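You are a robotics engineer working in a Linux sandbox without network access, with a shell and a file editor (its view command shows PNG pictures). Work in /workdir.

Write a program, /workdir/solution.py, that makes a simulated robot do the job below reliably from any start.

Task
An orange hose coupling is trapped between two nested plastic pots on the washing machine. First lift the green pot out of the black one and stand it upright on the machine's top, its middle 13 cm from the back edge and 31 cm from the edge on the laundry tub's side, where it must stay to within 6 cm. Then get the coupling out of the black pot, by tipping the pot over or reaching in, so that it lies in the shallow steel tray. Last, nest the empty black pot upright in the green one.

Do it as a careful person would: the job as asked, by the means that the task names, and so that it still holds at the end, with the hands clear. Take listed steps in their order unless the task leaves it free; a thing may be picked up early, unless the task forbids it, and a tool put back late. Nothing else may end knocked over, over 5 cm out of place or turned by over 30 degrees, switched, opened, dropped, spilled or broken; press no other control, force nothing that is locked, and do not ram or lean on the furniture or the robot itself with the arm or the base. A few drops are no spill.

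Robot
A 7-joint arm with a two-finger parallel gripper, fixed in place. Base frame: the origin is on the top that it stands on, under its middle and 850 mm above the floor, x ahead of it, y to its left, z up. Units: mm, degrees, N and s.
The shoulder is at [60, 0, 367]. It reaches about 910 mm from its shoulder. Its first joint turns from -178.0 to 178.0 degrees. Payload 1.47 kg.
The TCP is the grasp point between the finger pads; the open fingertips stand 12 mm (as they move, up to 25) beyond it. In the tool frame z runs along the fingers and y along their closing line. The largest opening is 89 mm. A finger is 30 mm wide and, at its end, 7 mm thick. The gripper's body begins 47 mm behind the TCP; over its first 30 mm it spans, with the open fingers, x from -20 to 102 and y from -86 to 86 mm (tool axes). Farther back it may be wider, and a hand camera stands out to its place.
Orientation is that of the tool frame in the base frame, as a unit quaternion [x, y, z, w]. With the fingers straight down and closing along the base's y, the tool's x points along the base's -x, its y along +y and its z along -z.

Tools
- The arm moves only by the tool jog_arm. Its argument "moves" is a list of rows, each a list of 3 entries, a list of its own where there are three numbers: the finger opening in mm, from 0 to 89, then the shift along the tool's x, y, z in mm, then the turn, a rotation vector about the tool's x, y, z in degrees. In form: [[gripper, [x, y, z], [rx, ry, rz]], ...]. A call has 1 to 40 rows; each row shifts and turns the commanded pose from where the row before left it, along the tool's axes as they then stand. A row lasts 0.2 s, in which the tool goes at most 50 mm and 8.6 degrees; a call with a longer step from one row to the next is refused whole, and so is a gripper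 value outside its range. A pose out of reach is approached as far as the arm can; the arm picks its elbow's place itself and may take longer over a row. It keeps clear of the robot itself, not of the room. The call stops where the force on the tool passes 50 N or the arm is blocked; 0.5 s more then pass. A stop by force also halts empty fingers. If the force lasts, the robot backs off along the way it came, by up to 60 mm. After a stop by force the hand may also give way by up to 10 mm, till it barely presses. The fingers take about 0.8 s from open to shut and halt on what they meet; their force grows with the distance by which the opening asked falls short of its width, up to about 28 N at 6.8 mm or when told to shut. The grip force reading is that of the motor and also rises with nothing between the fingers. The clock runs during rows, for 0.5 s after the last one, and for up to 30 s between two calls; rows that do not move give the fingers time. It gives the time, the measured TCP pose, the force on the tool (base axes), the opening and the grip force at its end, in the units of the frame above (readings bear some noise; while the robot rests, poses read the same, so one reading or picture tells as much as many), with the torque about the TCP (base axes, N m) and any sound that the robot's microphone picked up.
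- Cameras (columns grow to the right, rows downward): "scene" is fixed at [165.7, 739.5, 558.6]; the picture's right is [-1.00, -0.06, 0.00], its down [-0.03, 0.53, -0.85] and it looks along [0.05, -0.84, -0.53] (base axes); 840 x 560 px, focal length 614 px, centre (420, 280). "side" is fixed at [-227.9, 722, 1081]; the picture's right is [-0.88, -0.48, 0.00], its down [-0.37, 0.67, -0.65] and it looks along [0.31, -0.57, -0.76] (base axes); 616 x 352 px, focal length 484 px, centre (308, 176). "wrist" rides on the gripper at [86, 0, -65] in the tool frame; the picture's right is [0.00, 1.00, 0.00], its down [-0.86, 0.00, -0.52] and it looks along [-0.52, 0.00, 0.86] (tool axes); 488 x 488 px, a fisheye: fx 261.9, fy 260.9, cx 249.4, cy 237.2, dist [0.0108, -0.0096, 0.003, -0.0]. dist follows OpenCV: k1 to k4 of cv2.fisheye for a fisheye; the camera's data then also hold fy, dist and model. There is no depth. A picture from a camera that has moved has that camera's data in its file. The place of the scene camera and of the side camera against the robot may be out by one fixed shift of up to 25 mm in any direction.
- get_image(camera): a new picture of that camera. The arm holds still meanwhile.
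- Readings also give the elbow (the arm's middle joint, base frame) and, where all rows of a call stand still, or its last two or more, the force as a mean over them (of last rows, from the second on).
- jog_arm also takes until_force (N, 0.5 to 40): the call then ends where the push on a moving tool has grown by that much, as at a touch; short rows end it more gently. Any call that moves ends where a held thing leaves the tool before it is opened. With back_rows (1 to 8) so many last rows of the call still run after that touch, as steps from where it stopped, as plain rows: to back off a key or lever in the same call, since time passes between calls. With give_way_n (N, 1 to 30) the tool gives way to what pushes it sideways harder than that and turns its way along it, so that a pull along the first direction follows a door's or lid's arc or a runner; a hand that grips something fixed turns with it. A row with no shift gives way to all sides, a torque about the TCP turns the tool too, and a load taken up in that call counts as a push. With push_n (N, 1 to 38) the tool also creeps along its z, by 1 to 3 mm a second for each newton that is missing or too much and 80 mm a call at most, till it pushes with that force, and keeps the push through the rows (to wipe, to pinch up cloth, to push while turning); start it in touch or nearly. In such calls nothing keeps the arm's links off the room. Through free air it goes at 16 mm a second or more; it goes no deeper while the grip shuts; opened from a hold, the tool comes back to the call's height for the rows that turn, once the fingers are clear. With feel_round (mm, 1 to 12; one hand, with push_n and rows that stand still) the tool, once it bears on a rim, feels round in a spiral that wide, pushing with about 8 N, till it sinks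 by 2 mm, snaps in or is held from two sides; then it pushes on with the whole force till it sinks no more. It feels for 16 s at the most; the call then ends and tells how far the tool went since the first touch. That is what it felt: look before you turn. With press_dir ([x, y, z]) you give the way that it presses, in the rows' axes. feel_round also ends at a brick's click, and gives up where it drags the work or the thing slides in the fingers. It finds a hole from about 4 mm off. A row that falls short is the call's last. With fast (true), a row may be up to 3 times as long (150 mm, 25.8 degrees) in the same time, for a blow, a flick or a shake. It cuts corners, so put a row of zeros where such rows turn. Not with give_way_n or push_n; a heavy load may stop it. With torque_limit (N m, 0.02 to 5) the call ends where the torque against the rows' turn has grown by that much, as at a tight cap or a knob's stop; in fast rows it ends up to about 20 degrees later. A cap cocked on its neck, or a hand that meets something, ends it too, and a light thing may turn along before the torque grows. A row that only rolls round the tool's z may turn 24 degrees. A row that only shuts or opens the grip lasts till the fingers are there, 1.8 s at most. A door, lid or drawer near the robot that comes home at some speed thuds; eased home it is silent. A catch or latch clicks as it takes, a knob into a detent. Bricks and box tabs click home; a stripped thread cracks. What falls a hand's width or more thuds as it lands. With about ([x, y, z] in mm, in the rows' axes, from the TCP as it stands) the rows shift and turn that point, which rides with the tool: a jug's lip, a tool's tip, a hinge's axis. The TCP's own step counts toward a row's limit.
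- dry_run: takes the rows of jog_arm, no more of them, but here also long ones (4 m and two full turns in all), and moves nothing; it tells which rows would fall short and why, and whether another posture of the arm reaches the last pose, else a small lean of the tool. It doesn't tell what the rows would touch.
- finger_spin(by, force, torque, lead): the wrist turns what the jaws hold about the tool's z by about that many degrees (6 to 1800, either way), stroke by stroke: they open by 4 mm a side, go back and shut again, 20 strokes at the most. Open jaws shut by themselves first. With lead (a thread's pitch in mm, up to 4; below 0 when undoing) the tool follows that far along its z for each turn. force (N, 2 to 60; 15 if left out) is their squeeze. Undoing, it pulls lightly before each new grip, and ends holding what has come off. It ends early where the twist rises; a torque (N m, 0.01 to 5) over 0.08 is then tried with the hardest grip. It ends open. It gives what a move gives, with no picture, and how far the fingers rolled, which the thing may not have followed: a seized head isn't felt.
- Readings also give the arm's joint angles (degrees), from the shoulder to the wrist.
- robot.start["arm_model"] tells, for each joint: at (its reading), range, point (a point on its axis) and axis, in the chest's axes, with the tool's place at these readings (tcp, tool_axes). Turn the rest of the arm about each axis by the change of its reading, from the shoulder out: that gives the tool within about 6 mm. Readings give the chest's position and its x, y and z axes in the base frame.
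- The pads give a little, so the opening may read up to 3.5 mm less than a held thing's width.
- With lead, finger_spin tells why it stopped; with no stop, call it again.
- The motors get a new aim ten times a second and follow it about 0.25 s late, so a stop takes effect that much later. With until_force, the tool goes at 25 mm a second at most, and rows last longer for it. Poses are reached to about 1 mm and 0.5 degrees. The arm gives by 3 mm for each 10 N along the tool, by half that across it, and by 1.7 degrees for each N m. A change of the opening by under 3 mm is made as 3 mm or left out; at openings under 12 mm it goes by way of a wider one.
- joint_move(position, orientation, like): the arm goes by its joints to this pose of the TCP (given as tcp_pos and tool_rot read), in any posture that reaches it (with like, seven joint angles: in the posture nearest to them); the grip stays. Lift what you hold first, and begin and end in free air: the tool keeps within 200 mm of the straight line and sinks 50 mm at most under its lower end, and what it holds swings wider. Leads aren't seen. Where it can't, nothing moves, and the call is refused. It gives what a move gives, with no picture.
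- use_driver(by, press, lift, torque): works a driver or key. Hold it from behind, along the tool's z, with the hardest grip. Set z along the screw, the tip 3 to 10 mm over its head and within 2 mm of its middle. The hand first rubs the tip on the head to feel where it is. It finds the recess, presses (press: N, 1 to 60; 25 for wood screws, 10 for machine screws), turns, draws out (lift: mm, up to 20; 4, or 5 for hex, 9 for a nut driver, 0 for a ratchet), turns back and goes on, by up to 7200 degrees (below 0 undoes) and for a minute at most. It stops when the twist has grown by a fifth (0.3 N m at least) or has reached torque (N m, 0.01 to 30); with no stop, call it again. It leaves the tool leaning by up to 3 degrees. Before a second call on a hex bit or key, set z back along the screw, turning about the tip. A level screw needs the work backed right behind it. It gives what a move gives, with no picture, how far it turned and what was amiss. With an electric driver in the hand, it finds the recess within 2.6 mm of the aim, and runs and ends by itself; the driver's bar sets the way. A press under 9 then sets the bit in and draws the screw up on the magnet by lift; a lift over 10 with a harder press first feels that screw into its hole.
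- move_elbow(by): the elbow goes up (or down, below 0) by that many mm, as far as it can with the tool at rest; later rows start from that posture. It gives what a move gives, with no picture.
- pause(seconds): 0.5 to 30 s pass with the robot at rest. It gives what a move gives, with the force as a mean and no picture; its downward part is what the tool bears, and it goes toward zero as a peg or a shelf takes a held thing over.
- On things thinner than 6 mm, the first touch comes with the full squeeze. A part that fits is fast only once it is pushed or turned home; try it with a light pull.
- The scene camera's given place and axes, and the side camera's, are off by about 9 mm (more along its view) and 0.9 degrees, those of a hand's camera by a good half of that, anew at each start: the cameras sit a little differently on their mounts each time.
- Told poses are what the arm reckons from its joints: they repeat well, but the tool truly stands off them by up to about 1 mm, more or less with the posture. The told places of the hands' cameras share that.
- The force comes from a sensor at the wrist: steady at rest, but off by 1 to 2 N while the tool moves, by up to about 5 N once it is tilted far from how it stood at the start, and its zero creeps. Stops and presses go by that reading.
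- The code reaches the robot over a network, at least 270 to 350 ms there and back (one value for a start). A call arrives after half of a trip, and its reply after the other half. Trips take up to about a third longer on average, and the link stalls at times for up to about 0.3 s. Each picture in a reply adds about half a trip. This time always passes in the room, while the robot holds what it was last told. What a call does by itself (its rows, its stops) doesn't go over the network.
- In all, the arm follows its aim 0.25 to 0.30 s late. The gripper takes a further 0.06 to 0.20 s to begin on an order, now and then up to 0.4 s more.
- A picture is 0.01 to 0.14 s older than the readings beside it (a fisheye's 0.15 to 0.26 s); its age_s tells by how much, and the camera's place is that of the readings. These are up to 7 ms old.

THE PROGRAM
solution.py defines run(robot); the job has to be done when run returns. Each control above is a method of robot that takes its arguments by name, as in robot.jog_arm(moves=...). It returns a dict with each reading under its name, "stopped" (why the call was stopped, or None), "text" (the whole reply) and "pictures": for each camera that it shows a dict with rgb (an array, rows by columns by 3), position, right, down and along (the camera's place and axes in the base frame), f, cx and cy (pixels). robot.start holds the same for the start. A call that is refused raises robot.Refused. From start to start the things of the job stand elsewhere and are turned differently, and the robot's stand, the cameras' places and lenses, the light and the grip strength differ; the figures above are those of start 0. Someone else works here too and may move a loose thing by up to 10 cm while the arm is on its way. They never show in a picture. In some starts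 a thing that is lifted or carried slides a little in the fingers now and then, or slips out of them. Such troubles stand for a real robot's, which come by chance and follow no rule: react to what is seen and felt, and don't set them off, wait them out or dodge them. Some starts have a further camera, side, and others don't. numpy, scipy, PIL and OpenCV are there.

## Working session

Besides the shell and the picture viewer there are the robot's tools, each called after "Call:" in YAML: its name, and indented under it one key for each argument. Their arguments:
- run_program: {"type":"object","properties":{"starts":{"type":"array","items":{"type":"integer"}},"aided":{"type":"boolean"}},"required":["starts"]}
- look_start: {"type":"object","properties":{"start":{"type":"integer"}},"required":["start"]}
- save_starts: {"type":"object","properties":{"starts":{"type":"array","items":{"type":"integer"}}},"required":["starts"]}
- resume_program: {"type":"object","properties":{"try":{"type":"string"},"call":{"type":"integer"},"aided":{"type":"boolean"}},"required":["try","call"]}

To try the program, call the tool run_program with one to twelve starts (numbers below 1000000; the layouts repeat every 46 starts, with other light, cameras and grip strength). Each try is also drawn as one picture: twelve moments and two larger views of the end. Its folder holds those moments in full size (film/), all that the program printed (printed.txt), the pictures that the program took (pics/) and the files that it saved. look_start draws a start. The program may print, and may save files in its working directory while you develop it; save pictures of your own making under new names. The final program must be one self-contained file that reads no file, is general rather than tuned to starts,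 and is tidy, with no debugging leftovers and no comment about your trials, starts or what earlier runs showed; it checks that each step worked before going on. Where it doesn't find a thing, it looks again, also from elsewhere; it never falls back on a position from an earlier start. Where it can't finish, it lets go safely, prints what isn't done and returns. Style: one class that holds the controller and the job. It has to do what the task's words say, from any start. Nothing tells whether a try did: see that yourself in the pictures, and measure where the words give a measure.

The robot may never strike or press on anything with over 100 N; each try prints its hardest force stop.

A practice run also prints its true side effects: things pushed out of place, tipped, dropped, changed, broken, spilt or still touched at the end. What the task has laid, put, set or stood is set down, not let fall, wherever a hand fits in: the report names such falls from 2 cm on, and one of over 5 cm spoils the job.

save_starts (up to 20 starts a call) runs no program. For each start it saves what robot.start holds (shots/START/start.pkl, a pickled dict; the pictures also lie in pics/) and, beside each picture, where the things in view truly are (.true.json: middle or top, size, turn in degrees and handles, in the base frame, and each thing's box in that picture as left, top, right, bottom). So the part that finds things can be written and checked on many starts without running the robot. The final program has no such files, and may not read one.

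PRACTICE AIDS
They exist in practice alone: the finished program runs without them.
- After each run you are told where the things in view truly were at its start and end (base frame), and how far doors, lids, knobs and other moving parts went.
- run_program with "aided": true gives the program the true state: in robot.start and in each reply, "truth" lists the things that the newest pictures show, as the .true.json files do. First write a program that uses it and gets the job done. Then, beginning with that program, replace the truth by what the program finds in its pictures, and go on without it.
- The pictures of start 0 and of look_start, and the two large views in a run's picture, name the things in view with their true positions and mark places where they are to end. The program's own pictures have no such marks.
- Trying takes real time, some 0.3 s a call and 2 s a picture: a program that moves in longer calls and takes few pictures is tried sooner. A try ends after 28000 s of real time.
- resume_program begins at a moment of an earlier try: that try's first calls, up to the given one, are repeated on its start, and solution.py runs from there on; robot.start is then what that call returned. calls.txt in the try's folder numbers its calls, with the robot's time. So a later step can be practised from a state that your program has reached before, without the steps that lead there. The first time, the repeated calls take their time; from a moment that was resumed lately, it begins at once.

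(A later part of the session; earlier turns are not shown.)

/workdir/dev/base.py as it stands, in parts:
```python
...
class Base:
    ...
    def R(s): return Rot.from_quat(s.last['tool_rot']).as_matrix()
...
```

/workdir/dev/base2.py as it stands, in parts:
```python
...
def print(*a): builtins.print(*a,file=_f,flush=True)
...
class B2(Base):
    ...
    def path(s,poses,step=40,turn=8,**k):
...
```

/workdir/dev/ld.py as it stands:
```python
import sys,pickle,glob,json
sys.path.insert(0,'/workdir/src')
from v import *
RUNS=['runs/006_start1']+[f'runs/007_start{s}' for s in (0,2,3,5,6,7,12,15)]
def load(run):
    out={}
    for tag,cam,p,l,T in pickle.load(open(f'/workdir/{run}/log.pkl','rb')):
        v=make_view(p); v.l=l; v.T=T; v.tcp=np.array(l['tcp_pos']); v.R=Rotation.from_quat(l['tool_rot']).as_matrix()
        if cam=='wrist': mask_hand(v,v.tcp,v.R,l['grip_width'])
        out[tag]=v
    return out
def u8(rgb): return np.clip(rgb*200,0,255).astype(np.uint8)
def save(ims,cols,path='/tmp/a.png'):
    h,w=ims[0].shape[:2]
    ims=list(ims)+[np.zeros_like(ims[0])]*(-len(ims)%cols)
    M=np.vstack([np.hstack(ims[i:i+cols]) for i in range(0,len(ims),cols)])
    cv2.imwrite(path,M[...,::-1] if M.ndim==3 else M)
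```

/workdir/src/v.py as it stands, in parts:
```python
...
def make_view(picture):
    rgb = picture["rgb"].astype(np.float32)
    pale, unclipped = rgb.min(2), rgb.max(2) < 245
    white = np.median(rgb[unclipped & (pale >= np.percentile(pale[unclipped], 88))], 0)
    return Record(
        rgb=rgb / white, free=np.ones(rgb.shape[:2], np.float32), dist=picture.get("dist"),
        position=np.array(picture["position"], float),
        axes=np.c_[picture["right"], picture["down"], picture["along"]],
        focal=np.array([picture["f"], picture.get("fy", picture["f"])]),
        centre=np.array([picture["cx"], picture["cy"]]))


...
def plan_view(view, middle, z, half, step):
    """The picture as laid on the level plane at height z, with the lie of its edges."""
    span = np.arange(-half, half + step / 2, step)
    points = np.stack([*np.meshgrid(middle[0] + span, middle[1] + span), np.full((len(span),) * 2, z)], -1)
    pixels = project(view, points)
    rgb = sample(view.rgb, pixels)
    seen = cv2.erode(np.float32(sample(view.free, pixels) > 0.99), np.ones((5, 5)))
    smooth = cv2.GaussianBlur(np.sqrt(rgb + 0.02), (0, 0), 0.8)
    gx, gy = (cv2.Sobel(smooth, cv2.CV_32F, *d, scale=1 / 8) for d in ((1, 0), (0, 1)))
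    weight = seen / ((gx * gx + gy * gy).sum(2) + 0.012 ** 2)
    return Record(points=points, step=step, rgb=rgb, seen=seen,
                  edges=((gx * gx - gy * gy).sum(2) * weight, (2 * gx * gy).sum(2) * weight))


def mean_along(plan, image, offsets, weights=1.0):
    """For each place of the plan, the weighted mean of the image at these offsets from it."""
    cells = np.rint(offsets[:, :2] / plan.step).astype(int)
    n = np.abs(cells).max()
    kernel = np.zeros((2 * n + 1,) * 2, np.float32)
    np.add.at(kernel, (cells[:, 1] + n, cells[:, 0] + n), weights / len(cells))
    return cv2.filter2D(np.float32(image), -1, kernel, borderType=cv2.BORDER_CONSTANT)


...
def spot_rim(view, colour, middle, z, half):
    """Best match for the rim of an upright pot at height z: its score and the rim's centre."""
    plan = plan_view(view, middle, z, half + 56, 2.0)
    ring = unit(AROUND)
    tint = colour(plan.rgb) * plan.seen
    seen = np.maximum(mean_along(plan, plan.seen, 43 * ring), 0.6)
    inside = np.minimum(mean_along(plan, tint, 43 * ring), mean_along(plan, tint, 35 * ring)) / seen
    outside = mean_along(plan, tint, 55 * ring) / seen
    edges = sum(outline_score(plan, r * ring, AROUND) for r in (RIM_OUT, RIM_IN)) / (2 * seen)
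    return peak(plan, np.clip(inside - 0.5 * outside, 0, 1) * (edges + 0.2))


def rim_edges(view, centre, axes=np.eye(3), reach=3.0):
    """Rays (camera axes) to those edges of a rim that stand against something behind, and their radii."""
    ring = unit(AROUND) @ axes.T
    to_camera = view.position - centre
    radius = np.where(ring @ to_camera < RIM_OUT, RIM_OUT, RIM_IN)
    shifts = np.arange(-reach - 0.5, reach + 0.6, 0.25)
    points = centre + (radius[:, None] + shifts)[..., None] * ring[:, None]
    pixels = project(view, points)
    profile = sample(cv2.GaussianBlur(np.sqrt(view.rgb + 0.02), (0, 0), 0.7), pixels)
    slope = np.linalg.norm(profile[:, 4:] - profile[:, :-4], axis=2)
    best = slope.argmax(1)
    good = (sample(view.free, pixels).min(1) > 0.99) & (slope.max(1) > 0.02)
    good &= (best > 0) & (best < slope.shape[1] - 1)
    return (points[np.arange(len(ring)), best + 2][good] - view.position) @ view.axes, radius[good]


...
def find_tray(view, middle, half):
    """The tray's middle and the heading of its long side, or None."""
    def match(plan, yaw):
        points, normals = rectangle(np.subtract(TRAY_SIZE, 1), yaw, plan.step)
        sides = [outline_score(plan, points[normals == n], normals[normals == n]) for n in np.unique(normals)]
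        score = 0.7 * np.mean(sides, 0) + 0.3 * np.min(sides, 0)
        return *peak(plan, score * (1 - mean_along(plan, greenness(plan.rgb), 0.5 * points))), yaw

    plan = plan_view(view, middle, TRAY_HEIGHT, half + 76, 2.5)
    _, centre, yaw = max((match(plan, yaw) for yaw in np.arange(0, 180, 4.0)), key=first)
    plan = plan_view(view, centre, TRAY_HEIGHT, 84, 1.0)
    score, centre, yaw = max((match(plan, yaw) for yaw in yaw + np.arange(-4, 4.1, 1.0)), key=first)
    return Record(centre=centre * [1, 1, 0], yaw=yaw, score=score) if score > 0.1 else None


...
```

View /tmp/a.png

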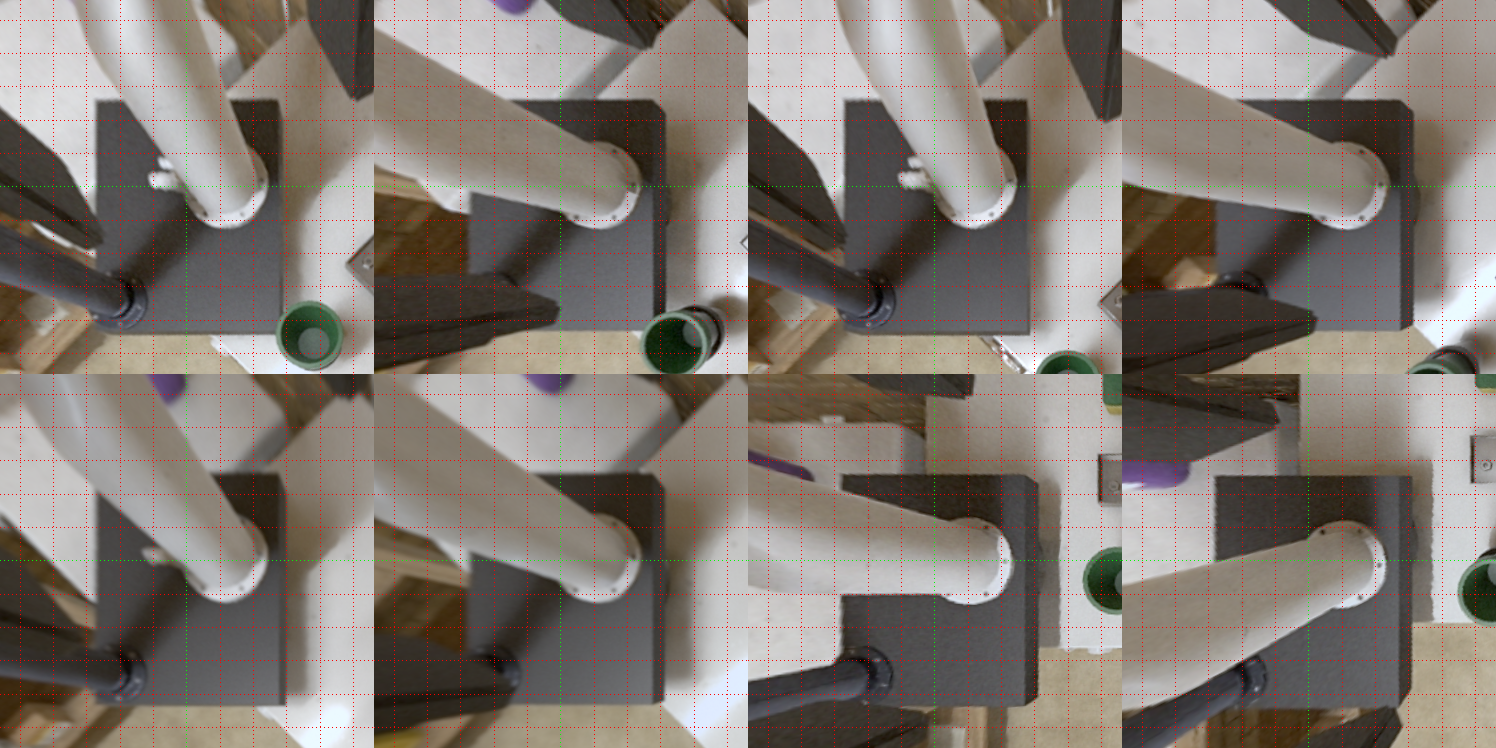

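```bash
cd /workdir && cat > src/a_geo.py <<'E'
"""Stand the green pot aside, lay the hose coupling in the tray, nest the black pot in the green one.

Lengths are in mm and angles in degrees, in the robot's base frame unless said otherwise.
A pose is a pair: the TCP's place and a matrix whose columns are the tool's axes.
"""
from itertools import product
from types import SimpleNamespace as Record

import cv2
import numpy as np
from scipy.optimize import least_squares
from scipy.spatial.transform import Rotation

UP = np.array([0.0, 0.0, 1.0])
FLAT = np.array([1.0, 1.0, 0.0])
SHOULDER = np.array([60.0, 0.0, 0.0])
AROUND = np.arange(0.0, 360.0, 3.0)

# The top's own x points away from the laundry tub and its y to the wall.
TOP_SIZE = np.array([600.0, 550.0])
GOAL_FROM_TUB_SIDE, GOAL_FROM_BACK = 310.0, 130.0

POT_HEIGHT, RIM_OUT, RIM_IN, POT_FOOT, POT_FLOOR = 81.5, 46.4, 39.5, 28.0, 6.0
POT_TAPER, PINCH_RADIUS = 11.0, 41.5
NESTED_RIM, STACKED_RIM = 106.5, 133.5
TRAY_SIZE, TRAY_HEIGHT, TRAY_FLOOR = np.array([120.0, 90.0]), 22.0, 3.0
NUT_RADIUS, NUT_TOP = 11.5, 13.0
SPONGE_TOP = 32.0
COUPLING = np.array([(15.7, 0.5), (15.7, 17.0), (11.7, 30.0), (7.6, 46.0)])  # radius, height
COUPLING_LYING = 106.0  # its axis against the vertical when it lies on its side


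# ---------------------------------------------------------------- geometry

def unit(heading):
    angle = np.radians(heading)
    return np.stack([np.cos(angle), np.sin(angle), np.zeros_like(angle)], -1)


def heading_of(vector):
    return np.degrees(np.arctan2(vector[1], vector[0]))


def bearing(point):
    return heading_of(point - SHOULDER)


def wrap(angle):
    return (angle + 180) % 360 - 180


def apart(a, b):
    return np.linalg.norm((a - b)[..., :2], axis=-1)


def first(items):
    return items[0]


def turn(vector):
    return Rotation.from_rotvec(vector, degrees=True).as_matrix()


def turn_between(start, end):
    return Rotation.from_matrix(start.T @ end).as_rotvec(degrees=True)


def frame(yaw):
    return turn(yaw * UP)


def down(heading, tilt=0.0, lean=0.0):
    """Tool axes with the fingers down and the camera toward the heading; tilt swings the fingers that way."""
    return frame(heading) @ np.diag([1, -1, -1]) @ turn([0, tilt, 0]) @ turn([lean, 0, 0])


def righting(axis):
    """The shortest turn that brings an axis upright."""
    return Rotation.align_vectors([UP], [axis])[0].as_matrix()


def tilt_of(axis):
    return np.degrees(np.arccos(np.clip(axis[2], -1, 1)))


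def leaning(heading, tilt):
    return unit(heading) * np.sin(np.radians(tilt)) + UP * np.cos(np.radians(tilt))


def circle(axis, headings=AROUND):
    """Unit vectors all round an axis."""
    one = np.cross(axis, np.eye(3)[np.abs(axis).argmin()])
    one /= np.linalg.norm(one)
    return unit(headings)[:, :2] @ [one, np.cross(axis, one)]


def rectangle(size, yaw, spacing):
    """Points round a centred rectangle, and the headings of its outward normals."""
    points, normals = [], []
    for side in range(4):
        out, run = size[side % 2] / 2, size[1 - side % 2] / 2
        along = np.arange(-run + spacing / 2, run, spacing)
        points.append(out * unit(yaw + 90 * side) + along[:, None] * unit(yaw + 90 * side + 90))
        normals.append(np.full(len(along), yaw + 90.0 * side))
    return np.concatenate(points), np.concatenate(normals)


def block(centre, heights, size=(0, 0), yaw=0.0, radius=0.0):
    """An upright obstacle: a box, widened all round by a radius."""
    return Record(centre=np.array(centre, float) * FLAT, heights=heights, half=np.divide(size, 2),
                  axes=frame(yaw), radius=radius)


def gap_to(obstacle, points):
    beyond = np.maximum(np.abs((points - obstacle.centre) @ obstacle.axes)[..., :2] - obstacle.half, 0)
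    side = np.linalg.norm(beyond, axis=-1) - obstacle.radius
    height = np.maximum(obstacle.heights[0] - points[..., 2], points[..., 2] - obstacle.heights[1])
    return np.hypot(np.maximum(side, 0), np.maximum(height, 0)) + np.minimum(np.maximum(side, height), 0)


def pot_points(rim, axis):
    ring = circle(axis, AROUND[::5])
    return np.r_[rim + RIM_OUT * ring, rim - 14 * axis + RIM_OUT * ring, rim - POT_HEIGHT * axis + POT_FOOT * ring]


def coupling_points(foot, axis):
    ring = circle(axis, AROUND[::5])
    return np.concatenate([foot + height * axis + radius * ring for radius, height in COUPLING])


def finger_reach(opening):
    """How far the fingertips stand beyond the TCP."""
    return 25 - 13 * (opening / 89) ** 2


def finger_points(opening, side):
    half, tip = opening / 2, finger_reach(opening)
    outline = [(half, tip), (half + 7, tip), (half + 10, tip - 20), (half, tip - 40), (half + 16, tip - 40),
               (half + 25, tip - 55), (half + 42, tip - 80)]
    return np.array([(x, side * y, z) for x in (-15, 0, 15) for y, z in outline])


def hand_points(pose, opening):
    """Points on the fingers, camera, body and wrist."""
    camera = list(product((50, 76, 102), (-24, 0, 24), (-47, -100)))
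    body = [(*(radius * unit(a))[:2], z) for a in np.arange(0.0, 360, 30)
            for radius, z in ((30, -60), (50, -90), (55, -130), (55, -180), (55, -240), (55, -300))]
    return pose[0] + np.r_[finger_points(opening, -1), finger_points(opening, 1), camera, body] @ pose[1].T


def shifted(pose, shift):
    return pose[0] + shift, pose[1]


def arm_pose(model, joints):
    """The tool's pose at these joint angles, with a point on each joint's axis and that axis (chest frame)."""
    axes, shift, points, directions = np.eye(3), np.zeros(3), [], []
    for at, point, axis, angle in zip(model["at"], np.array(model["point"]), np.array(model["axis"]), joints):
        points.append(axes @ point + shift)
        directions.append(axes @ axis)
        axes = axes @ turn(axis / np.linalg.norm(axis) * (angle - at))
        shift = points[-1] - axes @ point
    return axes @ model["tcp"] + shift, axes @ np.transpose(model["tool_axes"]), np.array(points), np.array(directions)


def solve_arm(model, position, axes, guess):
    """Joint angles near the guess for a pose (chest frame), with the elbow in the arm's plane; or None."""
    joints, moving = np.array(guess, float), [0, 1, 3, 4, 5, 6]
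    for _ in range(30):
        tcp, tool, points, directions = arm_pose(model, joints)
        error = np.r_[position - tcp, 300 * np.radians(tool @ turn_between(tool, axes))]
        if np.abs(error).max() < 0.5:
            return joints
        slopes = np.c_[np.cross(directions, tcp - points), 300 * directions][moving]
        step = np.degrees(np.linalg.solve(slopes @ slopes.T + 100 * np.eye(6), slopes @ error))
        joints[moving] += step / max(1, np.abs(step).max() / 15)
    return None


STAND = [block((0, 44, 0), (0, 100), (276, 348)), block(SHOULDER, (0, 440), radius=70),
         block((-110, 170, 0), (0, 1200), radius=45)]
E
cat > src/b_see.py <<'E'


# ---------------------------------------------------------------- pictures

def make_view(picture):
    """A white-balanced picture with its camera; 'free' marks the pixels that show the room."""
    rgb = picture["rgb"].astype(np.float32)
    pale, unclipped = rgb.min(2), rgb.max(2) < 245
    white = np.median(rgb[unclipped & (pale >= np.percentile(pale[unclipped], 88))], 0)
    return Record(rgb=rgb / white, free=np.ones(rgb.shape[:2], np.float32), dist=picture.get("dist"),
                  position=np.array(picture["position"], float),
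                  axes=np.c_[picture["right"], picture["down"], picture["along"]],
                  focal=np.array([picture["f"], picture.get("fy", picture["f"])]),
                  centre=np.array([picture["cx"], picture["cy"]]))


def remounted(view, mount):
    """The view with its camera shifted and turned on its mount."""
    return Record(**{**vars(view), "position": view.position + view.axes @ mount[:3],
                     "axes": view.axes @ turn(mount[3:])})


def project(view, points):
    q = (points - view.position) @ view.axes
    if view.dist is None:
        return view.centre + view.focal * q[..., :2] / np.maximum(q[..., 2:], 1.0)
    across = np.hypot(q[..., 0], q[..., 1]) + 1e-9
    angle = np.arctan2(across, q[..., 2])
    bent = angle * np.polyval([*view.dist[::-1], 1.0], angle * angle)
    return view.centre + view.focal * q[..., :2] * (bent / across)[..., None]


def onto_plane(view, pixel, z):
    """Roughly where a fisheye pixel's ray meets the level plane at height z."""
    offset = (pixel - view.centre) / view.focal
    angle = np.linalg.norm(offset) + 1e-9
    ray = view.axes @ np.r_[offset * np.sin(angle) / angle, np.cos(angle)]
    return view.position + ray * (z - view.position[2]) / min(ray[2], -0.05)


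def sample(image, pixels):
    return cv2.remap(image, pixels.astype(np.float32), None, cv2.INTER_LINEAR)


def silhouette(view, points):
    """A mask of the pixels covered by the convex hull of the points."""
    return cv2.fillConvexPoly(np.zeros_like(view.free), cv2.convexHull(np.int32(project(view, points))), 1)


def without(view, points):
    return Record(**{**vars(view), "free": view.free * (1 - cv2.dilate(silhouette(view, points), np.ones((5, 5))))})


def without_hand(view, pose, opening):
    rows, cols = np.indices(view.free.shape)
    off_axis = np.hypot(cols - view.centre[0], rows - view.centre[1]) / view.focal[0]
    view.free = np.float32((off_axis < 1.08) & (rows < view.centre[1] + 0.56 * view.focal[1]))
    for side in (-1, 1):
        finger = finger_points(opening, side)
        for part in (finger[finger[:, 2] > -30], finger[finger[:, 2] < -10]):
            view = without(view, pose[0] + part @ pose[1].T)
    return view


def greenness(rgb):
    r, g, b = np.moveaxis(rgb, -1, 0)
    return np.clip((g - np.maximum(r, b)) / (g + 0.05) / 0.2, 0, 1)


def blackness(rgb):
    return np.clip((0.5 - rgb.max(-1)) / 0.2, 0, 1) * (1 - greenness(rgb))


def whiteness(rgb):
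    value = rgb.max(-1)
    return np.clip((value - 0.25) / 0.4, 0, 1) * np.clip((rgb.min(-1) / (value + 0.03) - 0.55) / 0.3, 0, 1)


def brickness(rgb):
    return np.clip((rgb[..., 0] - rgb[..., 1]) / (rgb.max(-1) + 0.05) / 0.1 - 1, 0, 1)


POT_TINT = {"green": greenness, "black": blackness}


def plan_view(view, middle, z, half, step):
    """The picture as laid on the level plane at height z, with the lie of its edges."""
    span = np.arange(-half, half + step / 2, step)
    points = np.stack([*np.meshgrid(middle[0] + span, middle[1] + span), np.full((len(span),) * 2, z)], -1)
    pixels = project(view, points)
    rgb = sample(view.rgb, pixels)
    seen = cv2.erode(np.float32(sample(view.free, pixels) > 0.99), np.ones((3, 3)))
    smooth = cv2.GaussianBlur(np.sqrt(rgb + 0.02), (0, 0), 0.8)
    gx, gy = (cv2.Sobel(smooth, cv2.CV_32F, *order, scale=1 / 8) for order in ((1, 0), (0, 1)))
    weight = seen / ((gx * gx + gy * gy).sum(2) + 0.012 ** 2)
    return Record(points=points, step=step, rgb=rgb, seen=seen,
                  edges=np.array([(gx * gx - gy * gy).sum(2), (2 * gx * gy).sum(2)]) * weight)


def mean_along(plan, image, offsets, weights=1.0):
    """For each place of the plan, the weighted mean of the image at these offsets from it."""
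    cells = np.rint(offsets[:, :2] / plan.step).astype(int)
    n = np.abs(cells).max()
    kernel = np.zeros((2 * n + 1,) * 2, np.float32)
    np.add.at(kernel, (cells[:, 1] + n, cells[:, 0] + n), weights / len(cells))
    return cv2.filter2D(np.float32(image), -1, kernel, borderType=cv2.BORDER_CONSTANT)


def outline_score(plan, offsets, normals):
    """How well the edges follow an outline, given by its points and the headings of its normals."""
    return sum(mean_along(plan, plan.edges[i], offsets, unit(2 * normals)[:, i]) for i in (0, 1))


def peak(plan, score):
    index = np.unravel_index(np.argmax(score), score.shape)
    return float(score[index]), plan.points[index].copy()


# ---------------------------------------------------------------- finding the pots

def spot_rim(view, colour, middle, z, half):
    """Best match for the rim of an upright pot at height z: its score and the rim's centre."""
    plan = plan_view(view, middle, z, half + 56, 2.0)
    ring = unit(AROUND)
    tint = POT_TINT[colour](plan.rgb) * plan.seen
    seen = np.maximum(mean_along(plan, plan.seen, 43 * ring), 0.6)
    inside = np.minimum(mean_along(plan, tint, 43 * ring), mean_along(plan, tint, 35 * ring)) / seen
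    outside = mean_along(plan, tint, 55 * ring) / seen
    edges = sum(outline_score(plan, radius * ring, AROUND) for radius in (RIM_OUT, RIM_IN)) / (2 * seen)
    return peak(plan, np.clip(inside - 0.5 * outside, 0, 1) * (edges + 0.2))


def rim_edges(view, centre, axis, reach):
    """Rays (camera axes) to those edges of a rim that stand against something behind, and their radii."""
    ring = circle(axis)
    radii = np.where(ring @ (view.position - centre) < RIM_OUT, RIM_OUT, RIM_IN)
    points = centre + (radii[:, None] + np.arange(-reach - 0.5, reach + 0.6, 0.25))[..., None] * ring[:, None]
    pixels = project(view, points)
    profile = sample(cv2.GaussianBlur(np.sqrt(view.rgb + 0.02), (0, 0), 0.7), pixels)
    slope = np.linalg.norm(profile[:, 4:] - profile[:, :-4], axis=2)
    best = slope.argmax(1)
    good = (sample(view.free, pixels).min(1) > 0.99) & (slope.max(1) > 0.02) & (best > 0) & (best < slope.shape[1] - 1)
    return (points[np.arange(len(ring)), best + 2][good] - view.position) @ view.axes, radii[good]


def rim_misfit(view, edges, centre, axis):
    rays = edges[0] @ view.axes.T
    hits = view.position + rays * (((centre - view.position) @ axis) / (rays @ axis))[:, None]
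    return np.linalg.norm(hits - centre, axis=1) - edges[1]


def refine_rim(view, centre, axis=UP, may_tilt=False):
    """The rim's centre and axis fitted to its edges, and the share of the rim that bears them out."""
    for reach in (3.5, 2.5, 2.0):
        edges = rim_edges(view, centre, axis, reach)

        def moved(x):
            return centre + x[:3], turn(x[3:]) @ axis if may_tilt else axis

        fit = least_squares(lambda x: np.r_[x / 20, rim_misfit(view, edges, *moved(x))],
                            np.zeros(6 if may_tilt else 3), loss="cauchy", f_scale=0.5)
        centre, axis = moved(fit.x)
    return Record(centre=centre, axis=axis, share=np.sum(np.abs(fit.fun[len(fit.x):]) < 0.9) / len(AROUND))


def find_rim(view, colour, middle, half, heights):
    """The rim of an upright pot, its height told by its size; or None."""
    score, centre = max((spot_rim(view, colour, middle, z, half) for z in heights), key=first)
    if score < 0.3:
        return None
    rims = []
    for point in view.position + (centre - view.position) * np.arange(0.88, 1.13, 0.04)[:, None]:
        score, centre = spot_rim(view, colour, point, point[2], 8)
        rim = refine_rim(view, centre)
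        rim.score = score
        rims.append(rim)
    rim = max(rims, key=lambda r: r.share + 0.3 * r.score)
    return rim if rim.share > 0.35 and rim.score > 0.3 else None


def fit_mount(views, centres):
    """The hand camera's true seat (shift, turn) from views of the stacked pot; also its rim and the worst view's share."""
    start = np.r_[np.median(centres, 0)[:2], STACKED_RIM]
    edges = [rim_edges(view, centre, UP, 2.0) for view, centre in zip(views, centres)]

    def misfits(x):
        return [rim_misfit(remounted(view, x[:6]), e, start + x[6:], UP) for view, e in zip(views, edges)]

    def residuals(x):
        return np.r_[np.concatenate(misfits(x)) / 3, x[:6] / [16, 16, 16, 1.6, 1.6, 1.6], x[8] / 4]

    x = least_squares(residuals, np.zeros(9), loss="soft_l1", f_scale=0.3).x
    edges = [rim_edges(remounted(view, x[:6]), start + x[6:], UP, 3.0) for view in views]
    x = least_squares(residuals, x, loss="cauchy", f_scale=0.25).x
    return x[:6], start + x[6:], min(np.sum(np.abs(m) < 1.0) for m in misfits(x)) / len(AROUND)


def fit_held_pot(view, tool, centre, axis):
    """The rim of the pot in the fingers, which may have slid or swung from where it was."""
    guesses = [(centre + slide * tool[:, 2], turn(swing * tool[:, 1]) @ axis)
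               for slide, swing in product((0, 6, 12), (0, -12, 12))]
    return max((refine_rim(view, *guess, may_tilt=True) for guess in guesses), key=lambda rim: rim.share)


# ---------------------------------------------------------------- finding the top, tray, nuts and sponge

def find_top(views):
    """The machine's top: its middle and its yaw, told by the brick wall behind it; or None."""
    plans = [plan_view(view, np.zeros(3), 0.0, 680, 4.0) for view in views]
    cover = np.maximum(sum(plan.seen for plan in plans), 1)

    def merged(measure):
        return sum(measure(plan) * plan.seen for plan in plans) / cover

    white, brick = merged(lambda p: whiteness(p.rgb)), merged(lambda p: brickness(p.rgb))
    plan = Record(points=plans[0].points, step=plans[0].step, edges=merged(lambda p: p.edges))
    behind = np.array(list(product(range(-240, 241, 12), range(305, 390, 12), [0.0])))

    def match(yaw):
        points, normals = rectangle(TOP_SIZE, yaw, plan.step)
        step = 10 * unit(normals)
        contrast = mean_along(plan, white, np.r_[points - step, points + step], np.repeat([2, -2], len(points)))
        area = mean_along(plan, white, np.concatenate([points * k for k in (0.4, 0.6, 0.75, 0.9)]))
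        wall = mean_along(plan, brick, behind @ frame(yaw).T)
        bears_robot = np.all(np.abs(plan.points @ frame(yaw))[..., :2] < TOP_SIZE / 2 - 50, 2)
        score = (outline_score(plan, points, normals) + contrast + area) * np.clip(2 * wall, 0, 1) * bears_robot
        return *peak(plan, score), yaw

    yaw = max(map(match, np.arange(-180, 180, 4.0)), key=first)[2]
    score, centre, yaw = max(map(match, yaw + np.arange(-3, 3.1)), key=first)
    return Record(centre=centre, yaw=yaw, axes=frame(yaw), score=score) if score > 1.1 else None


def find_tray(view, middle, half):
    """The tray's middle and the heading of its long side, or None."""
    def match(plan, yaw):
        points, normals = rectangle(TRAY_SIZE - 1, yaw, plan.step)
        sides = [outline_score(plan, points[normals == n], normals[normals == n]) for n in np.unique(normals)]
        not_sponge = 1 - mean_along(plan, greenness(plan.rgb), 0.5 * points)
        return *peak(plan, (0.7 * np.mean(sides, 0) + 0.3 * np.min(sides, 0)) * not_sponge), yaw

    coarse = plan_view(view, middle, TRAY_HEIGHT, half + 76, 2.5)
    _, centre, yaw = max((match(coarse, yaw) for yaw in np.arange(0, 180, 4.0)), key=first)
    fine = plan_view(view, centre, TRAY_HEIGHT, 84, 1.0)
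    score, centre, yaw = max((match(fine, yaw + change) for change in np.arange(-4, 4.1)), key=first)
    return Record(centre=centre * FLAT, yaw=yaw, score=score) if score > 0.5 else None


def within_tray(tray, points):
    """How far inside the tray's walls the points lie."""
    return np.min(TRAY_SIZE / 2 - 1.5 - np.abs((points - tray.centre) @ frame(tray.yaw))[..., :2], -1)


def find_nuts(view, tray):
    """The middles of the nuts in the tray."""
    plan = plan_view(view, tray.centre, NUT_TOP, 85, 1.0)
    flats, bore = (np.max([outline_score(plan, radius * unit(AROUND), AROUND) for radius in radii], 0)
                   for radii in ((10, 11), (5, 6)))
    score = np.minimum(flats, bore) * (within_tray(tray, plan.points) > 7)
    nuts = []
    while score.max() > 0.35:
        nuts.append(peak(plan, score)[1] * FLAT)
        score[apart(plan.points, nuts[-1]) < 25] = 0
    return nuts


def find_sponge(view, top):
    """The sponge as an obstacle, or None; a green pot must be masked in the view."""
    plan = plan_view(view, top.centre, SPONGE_TOP, 400, 2.0)
    patch = cv2.morphologyEx(np.uint8(greenness(plan.rgb) * plan.seen > 0.5), cv2.MORPH_OPEN, np.ones((5, 5)))
    for contour in cv2.findContours(patch, cv2.RETR_EXTERNAL, cv2.CHAIN_APPROX_SIMPLE)[0]:
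        middle, size, yaw = cv2.minAreaRect(contour)
        size, centre = np.multiply(size, plan.step), plan.points[0, 0] + np.r_[middle, 0] * plan.step
        if np.allclose(sorted(size), (60, 90), atol=15) and within_top(top, centre) > -20:
            return block(centre, (0, SPONGE_TOP), size, yaw, radius=4)
    return None


def within_top(top, points):
    """How far inside the edges of the machine's top the points lie."""
    return np.min(TOP_SIZE / 2 - np.abs((points - top.centre) @ top.axes)[..., :2], -1)


# ---------------------------------------------------------------- finding the coupling

def orange_outline(view, region):
    """Outline pixels of the strongest orange patch in front of the region's points, or None."""
    smooth = cv2.GaussianBlur(view.rgb, (0, 0), 0.7)
    orange = smooth[..., 0] - 1.3 * smooth[..., 1]
    strength = cv2.blur(orange, (5, 5))
    pure = cv2.blur(smooth[..., 0] - 1.9 * smooth[..., 1], (5, 5)) * silhouette(view, region)
    seed = np.unravel_index(pure.argmax(), pure.shape)
    if pure[seed] < 0.06 or strength[seed] < 0.15:
        return None
    nearby = strength[max(seed[0] - 20, 0):seed[0] + 21, max(seed[1] - 20, 0):seed[1] + 21]
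    patch = cv2.morphologyEx(np.uint8(orange > 0.28 * nearby.max()), cv2.MORPH_OPEN, np.ones((3, 3)))
    labels = cv2.connectedComponents(cv2.dilate(patch, np.ones((3, 3))))[1]
    rows, cols = np.nonzero((labels == labels[seed]) & (patch > 0))
    return cv2.convexHull(np.c_[cols, rows].astype(np.float32))[:, 0] if len(rows) > 15 else None


def coupling_misfit(view, outline, foot, axis):
    """How far the coupling in this pose stands out beyond the outline, all round it."""
    ways = unit(AROUND[::5])[:, :2].T
    drawn = project(view, coupling_points(foot, axis))
    scale = np.linalg.norm(foot + 20 * axis - view.position) / view.focal[0]
    return ((drawn @ ways).max(0) - (outline @ ways).max(0) - 0.3) * scale


def fit_coupling(view, outline, floor):
    """The pose of a coupling that stands or lies on a floor."""
    middle = onto_plane(view, (outline.min(0) + outline.max(0)) / 2, floor + 17)

    def fit(heading, tilt):
        def pose(x):
            foot, axis = x * FLAT, leaning(x[2], tilt)
            return foot + (floor - coupling_points(foot, axis)[:, 2].min()) * UP, axis

        guess = np.r_[(middle - 20 * leaning(heading, tilt))[:2], heading + 360]
        result = least_squares(lambda x: coupling_misfit(view, outline, *pose(x)), guess, loss="soft_l1", f_scale=0.7)
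        foot, axis = pose(result.x)
        return Record(foot=foot, axis=axis, centre=foot + 20 * axis, misfit=np.abs(result.fun).mean())

    return min([fit(0, 0)] + [fit(h, COUPLING_LYING) for h in range(0, 360, 90)], key=lambda f: f.misfit)


def fit_held_coupling(view, outline, tool, foot, axis):
    """The pose of the coupling in the fingers, which may have slid or swung from where it was."""
    def pose(x):
        swung = turn(tool @ [x[3], x[4], 0]) @ axis
        return foot + 20 * (axis - swung) + tool @ x[:3], swung

    fit = least_squares(lambda x: np.r_[coupling_misfit(view, outline, *pose(x)), x / [6, 3, 12, 10, 12]],
                        np.zeros(5), loss="soft_l1", f_scale=0.7)
    foot, axis = pose(fit.x)
    return Record(foot=foot, axis=axis, misfit=np.abs(fit.fun[:-5]).mean())
E
cat src/a_geo.py src/b_see.py > src/v.py
sed -i 's/mask_hand(v,v.tcp,v.R,l\[.grip_width.\])/v=without_hand(v,(v.tcp,v.R),l["grip_width"])/' dev/ld.py
cat > /tmp/t.py <<'E'
import sys; sys.path.insert(0,'/workdir/dev')
from ld import *
import time
np.set_printoptions(suppress=True,precision=1,linewidth=200)
M=pickle.load(open('/tmp/mounts.pkl','rb'))
for r in (RUNS[0],RUNS[2],RUNS[4],RUNS[5],RUNS[6],RUNS[7],RUNS[8]):
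  V={k:remounted(v,M[r]) for k,v in load(r).items()}; o=[]
  for t,d in (('lift_green',28),('carry_green',28),('low_green',28),('lift_black',21),('carry_black',21),('low_black',21)):
    v=V[t]; ax=v.R@turn([11,0,0])@[0,0,-1]; c=v.tcp+v.R[:,2]*(25-d)+41.5*v.R@turn([11,0,0])@[0,1,0]; t0=time.time()
    f=fit_held_pot(v,v.R,c,ax); T=min([x for x in v.T if x['name']=='plastic pot'],key=lambda x:np.linalg.norm(x['centre']-c+40*UP))
    o.append(f"{t[:2]} {f.share:.2f}{f.centre-40.5*f.axis-T['centre']} t{tilt_of(f.axis):.0f}/{T['tilt']}")
  print(r[-7:],*o,round(time.time()-t0,1)); o=[]
  for t in ('lift_coup','carry_coup','tray1','tray2'):
    v=V[t]
    if t[0]=='t': R0=down(0,52); ax=v.R@R0.T@UP; foot=v.tcp+v.R@R0.T@(24*R0[:,2]-13*UP-3*R0[:,0])
    else: ax=-v.R[:,2]; foot=v.tcp-55*ax
    ol=orange_outline(v,coupling_points(foot,ax)); f=fit_held_coupling(v,ol,v.R,foot,ax); T=[x for x in v.T if x['name']=='hose coupling']
    if T: T=T[0]; o.append(f"{t[:5]} {f.misfit:.1f} e{(f.foot+23*f.axis-T['centre'])@v.R} nom{(foot+23*ax-T['centre'])@v.R} t{tilt_of(f.axis):.0f}/{T['tilt']}")
  print('    ',*o)
  top=find_top([V['s1'],V['s2']]); g=find_rim(V['s1'],'green',SHOULDER,400,[133]).centre; o=[]
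  for t in('s1','s2'):
    s=find_sponge(without(V[t],pot_points(g,UP)),top); o.append(s and (s.centre.round().tolist(),(s.half*2).round().tolist()))
  tr=find_tray(V['tray1'],np.array([x['centre'] for x in V['tray1'].T if x['name']=='parts tray'][0]),110)
  print('    ',round(top.score,2),top.yaw,o,[x['centre'] for x in V['s2'].T if x['name']=='sponge'],len(find_nuts(V['tray1'],tr)))
E
python /tmp/t.py
```

```text
_start1 li 0.61[ 0.3 -2.7  0. ] t1/1 ca 0.61[1.  0.6 0.8] t1/1 lo 0.59[0.  0.9 0.4] t0/1 li 0.61[ 0.3 -1.1  0.6] t1/0 ca 0.57[0.5 0.6 0.3] t1/0 lo 0.62[-1.2  0.8  0.4] t1/0 0.2
     lift_ 0.3 e[ 6.5  0.7 -1.7] nom[-0.8  0.4 -1.4] t18/0 carry 0.1 e[-3.   0.3 -0.5] nom[-0.5 -0.4 -1.6] t0/0 tray1 0.3 e[-1.3  1.   0.5] nom[ 3.3 -0.1  1.7] t70/62 tray2 0.4 e[-1.5  1.7  0.9] nom[ 4.6 -0.1  1.5] t70/62
     1.69 -134.0 [([425.0, -25.0, 0.0], [92.0, 65.0]), ([428.0, -26.0, 0.0], [95.0, 65.0])] [[426.0, -26.0, 16.0]] 3
_start2 li 0.53[-0.8 -8.8 -4.2] t3/0 ca 0.48[-4.1 -1.1 -2.5] t1/0 lo 0.47[-4.3 -0.9 -2.4] t1/0 li 0.56[-2.7  0.7  0.8] t0/1 ca 0.53[-5.6 -2.1 -2.9] t2/1 lo 0.49[-3.6 -1.9 -2.5] t2/1 0.2
     lift_ 0.5 e[ 2.6 -3.2 -3.5] nom[-2.4 -1.  -0.4] t8/0 carry 0.2 e[-1.2 -1.   0.4] nom[-2.5 -0.  -0.1] t3/0 tray1 0.3 e[-3.  -1.4  0.8] nom[-1.1 -0.9 -3.6] t63/62 tray2 0.3 e[-4.2 -1.6  3.4] nom[-0.9 -1.4 -2.6] t65/62
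     1.72 -134.0 [([477.0, 81.0, 0.0], [92.0, 65.0]), ([475.0, 78.0, 0.0], [92.0, 64.0])] [[475.0, 76.0, 16.0]] 3
_start5 li 0.60[-1.  -0.3 -0.7] t1/0 ca 0.58[0.9 1.5 0.8] t1/0 lo 0.57[-0.7  1.6  0.8] t1/1 li 0.47[ 1.6 -7.  -6. ] t2/0 ca 0.57[0.5 1.4 0.5] t1/0 lo 0.56[0.5 1.5 0.9] t1/0 0.3
     lift_ 0.6 e[ 2.9 -2.   1.1] nom[0.1 0.3 0.9] t11/0 carry 0.2 e[-2.3  0.4  2.1] nom[-0.3 -0.4  1.5] t1/0 tray1 0.3 e[-2.3 -0.7  2.2] nom[-1.1 -0.7 -1.9] t64/62 tray2 0.4 e[-3.2  0.   3.8] nom[-1.3  0.1 -1.3] t65/62
     1.72 -135.0 [([438.0, 44.0, 0.0], [92.0, 65.0]), ([439.0, 42.0, 0.0], [92.0, 64.0])] [[439.0, 42.0, 16.0]] 3
_start6 li 0.44[-0.9 -1.4 -0.3] t2/0 ca 0.34[3.5 0.4 0.9] t2/0 lo 0.32[-10.6 -12.5 -15.5] t12/0 li 0.55[-1.4  0.4  1.2] t1/1 ca 0.61[-0.7  1.8  2.6] t1/1 lo 0.56[0.3 1.4 3.6] t1/1 0.2
     lift_ 0.3 e[10.  -1.8 -7.5] nom[ -0.8   0.3 -11.7] t23/0 carry 0.3 e[ 5.8 -1.  -2.4] nom[ -0.7  -0.1 -12.1] t20/0 tray1 0.5 e[-5.6 -0.3  1.5] nom[-1.6 -0.1 -2. ] t58/62 tray2 0.5 e[-6.7  0.2  3.2] nom[-1.7  1.  -1.4] t59/62
     1.78 -135.0 [([474.0, -48.0, 0.0], [93.0, 65.0]), ([476.0, -47.0, 0.0], [93.0, 64.0])] [] 4
_start7 li 0.52[ 0.  -7.8 -4.4] t2/0 ca 0.60[-0.   0.7  1.3] t0/0 lo 0.61[-0.9  0.4  0.5] t0/0 li 0.47[1.8 2.7 0.2] t3/0 ca 0.54[-0.7  0.3  0.1] t1/0 lo 0.55[-8.1 -4.2 -5.8] t3/0 0.2
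     lift_ 0.7 e[ 1.5  1.3 -1.9] nom[-2.3  0.2  0. ] t6/0 carry 0.2 e[-4.7  0.8  3.6] nom[-1.2 -0.1 -0.2] t0/0 tray1 0.4 e[-3.4  0.7  1.9] nom[-1.5 -0.1 -1. ] t64/62 tray2 0.4 e[-2.8  0.4  2.7] nom[-1.2 -1.5 -1.2] t65/62
     1.63 -135.0 [([499.0, -23.0, 0.0], [95.0, 65.0]), ([501.0, -23.0, 0.0], [93.0, 65.0])] [[500.0, -23.0, 16.0]] 3
start12 li 0.54[ 0.  -8.  -2.9] t2/0 ca 0.53[-6.5 -4.3 -3.1] t2/0 lo 0.50[-1.2 -2.3 -0.5] t1/0 li 0.61[-0.4  0.1  1.1] t1/1 ca 0.61[2.3 0.2 2. ] t1/1 lo 0.57[1.1 0.1 1.5] t0/1 0.2
     lift_ 0.3 e[ 0.9  0.6 -2.1] nom[-0.5 -0.  -0.4] t2/0 carry 0.2 e[-2.7  1.   1.3] nom[-0.1  0.1  0.5] t2/0 tray1 0.4 e[-1.7  2.  -0.9] nom[-0.6 -0.4 -1.1] t62/62 tray2 0.4 e[-3.5  2.5  0.8] nom[-0.8  0.3 -0.6] t62/62
     1.59 -134.0 [([570.0, 45.0, 0.0], [95.0, 66.0]), ([565.0, 40.0, 0.0], [79.0, 64.0])] [] 3
start15 li 0.46[-0.2  1.   0.2] t1/0 ca 0.46[0.4 1.  0.6] t2/0 lo 0.47[0.8 0.5 0.5] t2/0 li 0.54[-2.6  0.6  0.2] t0/0 ca 0.59[-1.2  2.6  1. ] t1/2 lo 0.56[-0.4  2.1  1.5] t1/1 0.3
     lift_ 0.4 e[ 1.  -1.6  1. ] nom[-0.8  0.  -0.3] t14/0 carry 0.4 e[ 0.3 -2.2  1.7] nom[ 0.5 -1.5 -0.6] t12/0 tray1 0.3 e[-3.8 -1.4  1.2] nom[ 3.1 -0.1 -3.2] t65/62 tray2 0.5 e[-5.3 -1.1  2.5] nom[ 3.  -0.7 -2.3] t65/62
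     1.85 -180.0 [([274.0, -317.0, 0.0], [66.0, 92.0]), ([274.0, -318.0, 0.0], [64.0, 92.0])] [[274.0, -320.0, 16.0]] 4
```

```bash
cd /workdir && python - <<'E'
s=open('src/b_see.py').read()
a=s.index('def refine_rim'); b=s.index('def find_rim')
s=s[:a]+'''def refine_rim(view, pose, guess, leeway):
    """Fit the numbers that give a rim's pose(centre, axis) to its edges; share is how much of the rim bears it out."""
    for reach in (3.5, 2.5, 2.0):
        edges = rim_edges(view, *pose(guess), reach)
        fit = least_squares(lambda x: np.r_[x / leeway, rim_misfit(view, edges, *pose(x))],
                            guess, loss="cauchy", f_scale=0.5)
        guess = fit.x
    centre, axis = pose(guess)
    return Record(centre=centre, axis=axis, share=np.sum(np.abs(fit.fun[len(guess):]) < 0.9) / len(AROUND))


'''+s[b:]
s=s.replace("rim = refine_rim(view, centre)","rim = refine_rim(view, lambda x: (centre + x, UP), np.zeros(3), 20)")
a=s.index('def fit_held_pot'); b=s.index('# ---------------------------------------------------------------- finding the top')
s=s[:a]+'''def fit_held_pot(view, tool, centre, axis):
    """The rim of the pot in the fingers, which may have slid or swung about the pinch."""
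    pinch = centre - PINCH_RADIUS * np.cross(tool[:, 0], axis)

    def pose(x):
        swing = turn(tool @ x[3:] if len(x) > 5 else tool @ [x[2], x[3], x[4]])
        return pinch + tool @ [x[0], 0, x[1]] + swing @ (centre - pinch), swing @ axis

    fits = [refine_rim(view, pose, np.array([0, slide, 0, swing, 0.0]), np.array([4, 10, 4, 10, 2]))
            for slide, swing in product((0, 6, 12), (0, -12, 12))]
    fits[0].share += 0.05
    return max(fits, key=lambda rim: rim.share)


'''.replace("tool @ x[3:] if len(x) > 5 else tool @ [x[2], x[3], x[4]]","tool @ x[2:]")+s[b:]
s=s.replace("x / [6, 3, 12, 10, 12]","x / [2, 1, 6, 2, 3]")
open('src/b_see.py','w').write(s)
E
cat src/a_geo.py src/b_see.py > src/v.py; python /tmp/t.py | grep -v '^     1\.' | cut -c1-260
cat > /tmp/t2.py <<'E'
import sys; sys.path.insert(0,'/workdir/dev')
from ld import *
M=pickle.load(open('/tmp/mounts.pkl','rb')); ims=[]
for r in (RUNS[5],RUNS[8],RUNS[7],RUNS[3]):
  v=remounted(load(r)['tray1'],M[r]); tray=find_tray(v,np.array([x['centre'] for x in v.T if x['name']=='parts tray'][0]),110)
  plan = plan_view(v, tray.centre, NUT_TOP, 85, 1.0)
  flats, bore = (np.max([outline_score(plan, radius * unit(AROUND), AROUND) for radius in radii], 0) for radii in ((10, 11), (5, 6)))
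  ims+=[u8(plan.rgb)]+[u8(np.dstack([x]*3)*1.3) for x in (flats,bore,np.minimum(flats,bore))]
  sc=np.minimum(flats,bore); print([round(float(sc[apart(plan.points,n)<2].max()),2) for n in find_nuts(v,tray)])
save([cv2.resize(i,None,fx=1.5,fy=1.5) for i in ims],4)
E
python /tmp/t2.py
```

```text
_start1 li 0.62[0.5 1.2 2.1] t1/1 ca 0.66[-0.1  0.2  0.1] t0/1 lo 0.65[1.3 1.2 1. ] t1/1 li 0.63[0.5 1.4 2. ] t1/0 ca 0.63[0.3 0.6 0.2] t1/0 lo 0.67[-0.6  1.1  0.8] t1/0 0.2
     lift_ 0.4 e[4.4 0.7 1. ] nom[-0.8  0.4 -1.4] t16/0 carry 0.1 e[-2.1  0.2 -1.6] nom[-0.5 -0.4 -1.6] t1/0 tray1 0.3 e[-0.5  0.4 -0.6] nom[ 3.3 -0.1  1.7] t69/62 tray2 0.4 e[-0.6  1.  -0.4] nom[ 4.6 -0.1  1.5] t69/62
_start2 li 0.49[-1.  -0.3 -0.4] t1/0 ca 0.53[ 0.8  0.7 -0.1] t1/0 lo 0.49[ 0.5  1.1 -0. ] t2/0 li 0.61[-2.4 -0.3  0.1] t0/1 ca 0.58[0.1 1.9 2. ] t1/1 lo 0.62[0.3 1.3 1.2] t1/1 0.2
     lift_ 0.6 e[-1.2 -3.1  0.7] nom[-2.4 -1.  -0.4] t3/0 carry 0.2 e[-2.2 -1.   1.4] nom[-2.5 -0.  -0.1] t1/0 tray1 0.3 e[-2.5 -1.5  0.3] nom[-1.1 -0.9 -3.6] t63/62 tray2 0.3 e[-2.9 -1.5  1.9] nom[-0.9 -1.4 -2.6] t64/62
_start5 li 0.65[-1.  -0.1 -0.6] t1/0 ca 0.64[-0.4  1.1  0. ] t1/0 lo 0.62[-1.4  1.3  0.3] t1/1 li 0.52[ 1.1  0.2 -1.8] t2/0 ca 0.63[-1.8  0.7 -1. ] t0/0 lo 0.61[-1.2  1.  -0.2] t1/0 0.2
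     lift_ 0.7 e[ 1.1 -1.8  3.1] nom[0.1 0.3 0.9] t9/0 carry 0.2 e[-1.6  0.4  1.4] nom[-0.3 -0.4  1.5] t1/0 tray1 0.4 e[-1.6 -0.7  1.3] nom[-1.1 -0.7 -1.9] t63/62 tray2 0.4 e[-2.1 -0.   2.5] nom[-1.3  0.1 -1.3] t64/62
_start6 li 0.52[-0.8 -1.1 -0.1] t2/0 ca 0.53[-1.8  1.8  2.2] t0/0 lo 0.56[-1.1  1.4  2. ] t1/0 li 0.60[-1.7 -0.5  0.8] t1/1 ca 0.65[-1.4  1.6  2.3] t1/1 lo 0.62[-1.2  1.   2.7] t1/1 0.2
     lift_ 0.4 e[ 8.4 -1.6 -5.5] nom[ -0.8   0.3 -11.7] t21/0 carry 0.4 e[ 3.6 -0.8  0.3] nom[ -0.7  -0.1 -12.1] t18/0 tray1 0.5 e[-4.6 -0.9  1.2] nom[-1.6 -0.1 -2. ] t62/62 tray2 0.6 e[-5.8 -0.3  2.8] nom[-1.7  1.  -1.4] t62/62
_start7 li 0.63[0.2 0.9 1.3] t0/0 ca 0.65[-0.3  0.7  1.3] t1/0 lo 0.63[0.7 0.9 1.5] t1/0 li 0.47[1.3 2.6 1.1] t2/0 ca 0.67[0.6 0.9 1.1] t1/0 lo 0.51[ 2.  -0.8 -0. ] t2/0 0.2
     lift_ 0.7 e[-1.2  1.1  1.1] nom[-2.3  0.2  0. ] t2/0 carry 0.3 e[-3.5  0.7  2.2] nom[-1.2 -0.1 -0.2] t1/0 tray1 0.4 e[-2.4  0.7  0.9] nom[-1.5 -0.1 -1. ] t63/62 tray2 0.4 e[-1.8  0.4  1.5] nom[-1.2 -1.5 -1.2] t64/62
start12 li 0.56[0.5 3.  2.9] t1/0 ca 0.58[1.3 0.3 1.9] t1/0 lo 0.53[ 2.9 -0.5  1.4] t2/0 li 0.63[0.1 2.7 2.5] t1/1 ca 0.64[2.3 0.2 2. ] t1/1 lo 0.62[2.  0.3 1.9] t1/1 0.2
     lift_ 0.3 e[-0.1  0.6 -1.2] nom[-0.5 -0.  -0.4] t0/0 carry 0.2 e[-2.5  1.   1.1] nom[-0.1  0.1  0.5] t2/0 tray1 0.4 e[-1.4  1.4 -1. ] nom[-0.6 -0.4 -1.1] t62/62 tray2 0.4 e[-3.   2.   0.4] nom[-0.8  0.3 -0.6] t62/62
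start15 li 0.51[-1.2  0.3 -0.4] t1/0 ca 0.52[-0.1  1.1  0.3] t2/0 lo 0.57[0.4 1.9 1.4] t0/0 li 0.59[-2.6  0.6  0.2] t0/0 ca 0.63[0.4 1.9 2. ] t1/2 lo 0.58[0.8 1.5 2.3] t1/1 0.2
     lift_ 0.4 e[-0.  -1.6  2.2] nom[-0.8  0.  -0.3] t13/0 carry 0.4 e[ 0.2 -2.1  1.8] nom[ 0.5 -1.5 -0.6] t11/0 tray1 0.4 e[-3.3 -1.5  0. ] nom[ 3.1 -0.1 -3.2] t62/62 tray2 0.5 e[-4.2 -1.3  0.6] nom[ 3.  -0.7 -2.3] t62/62
[0.71, 0.62, 0.58, 0.56]
[0.73, 0.67, 0.6, 0.45]
[0.65, 0.62, 0.59]
[0.74, 0.7, 0.56]
```

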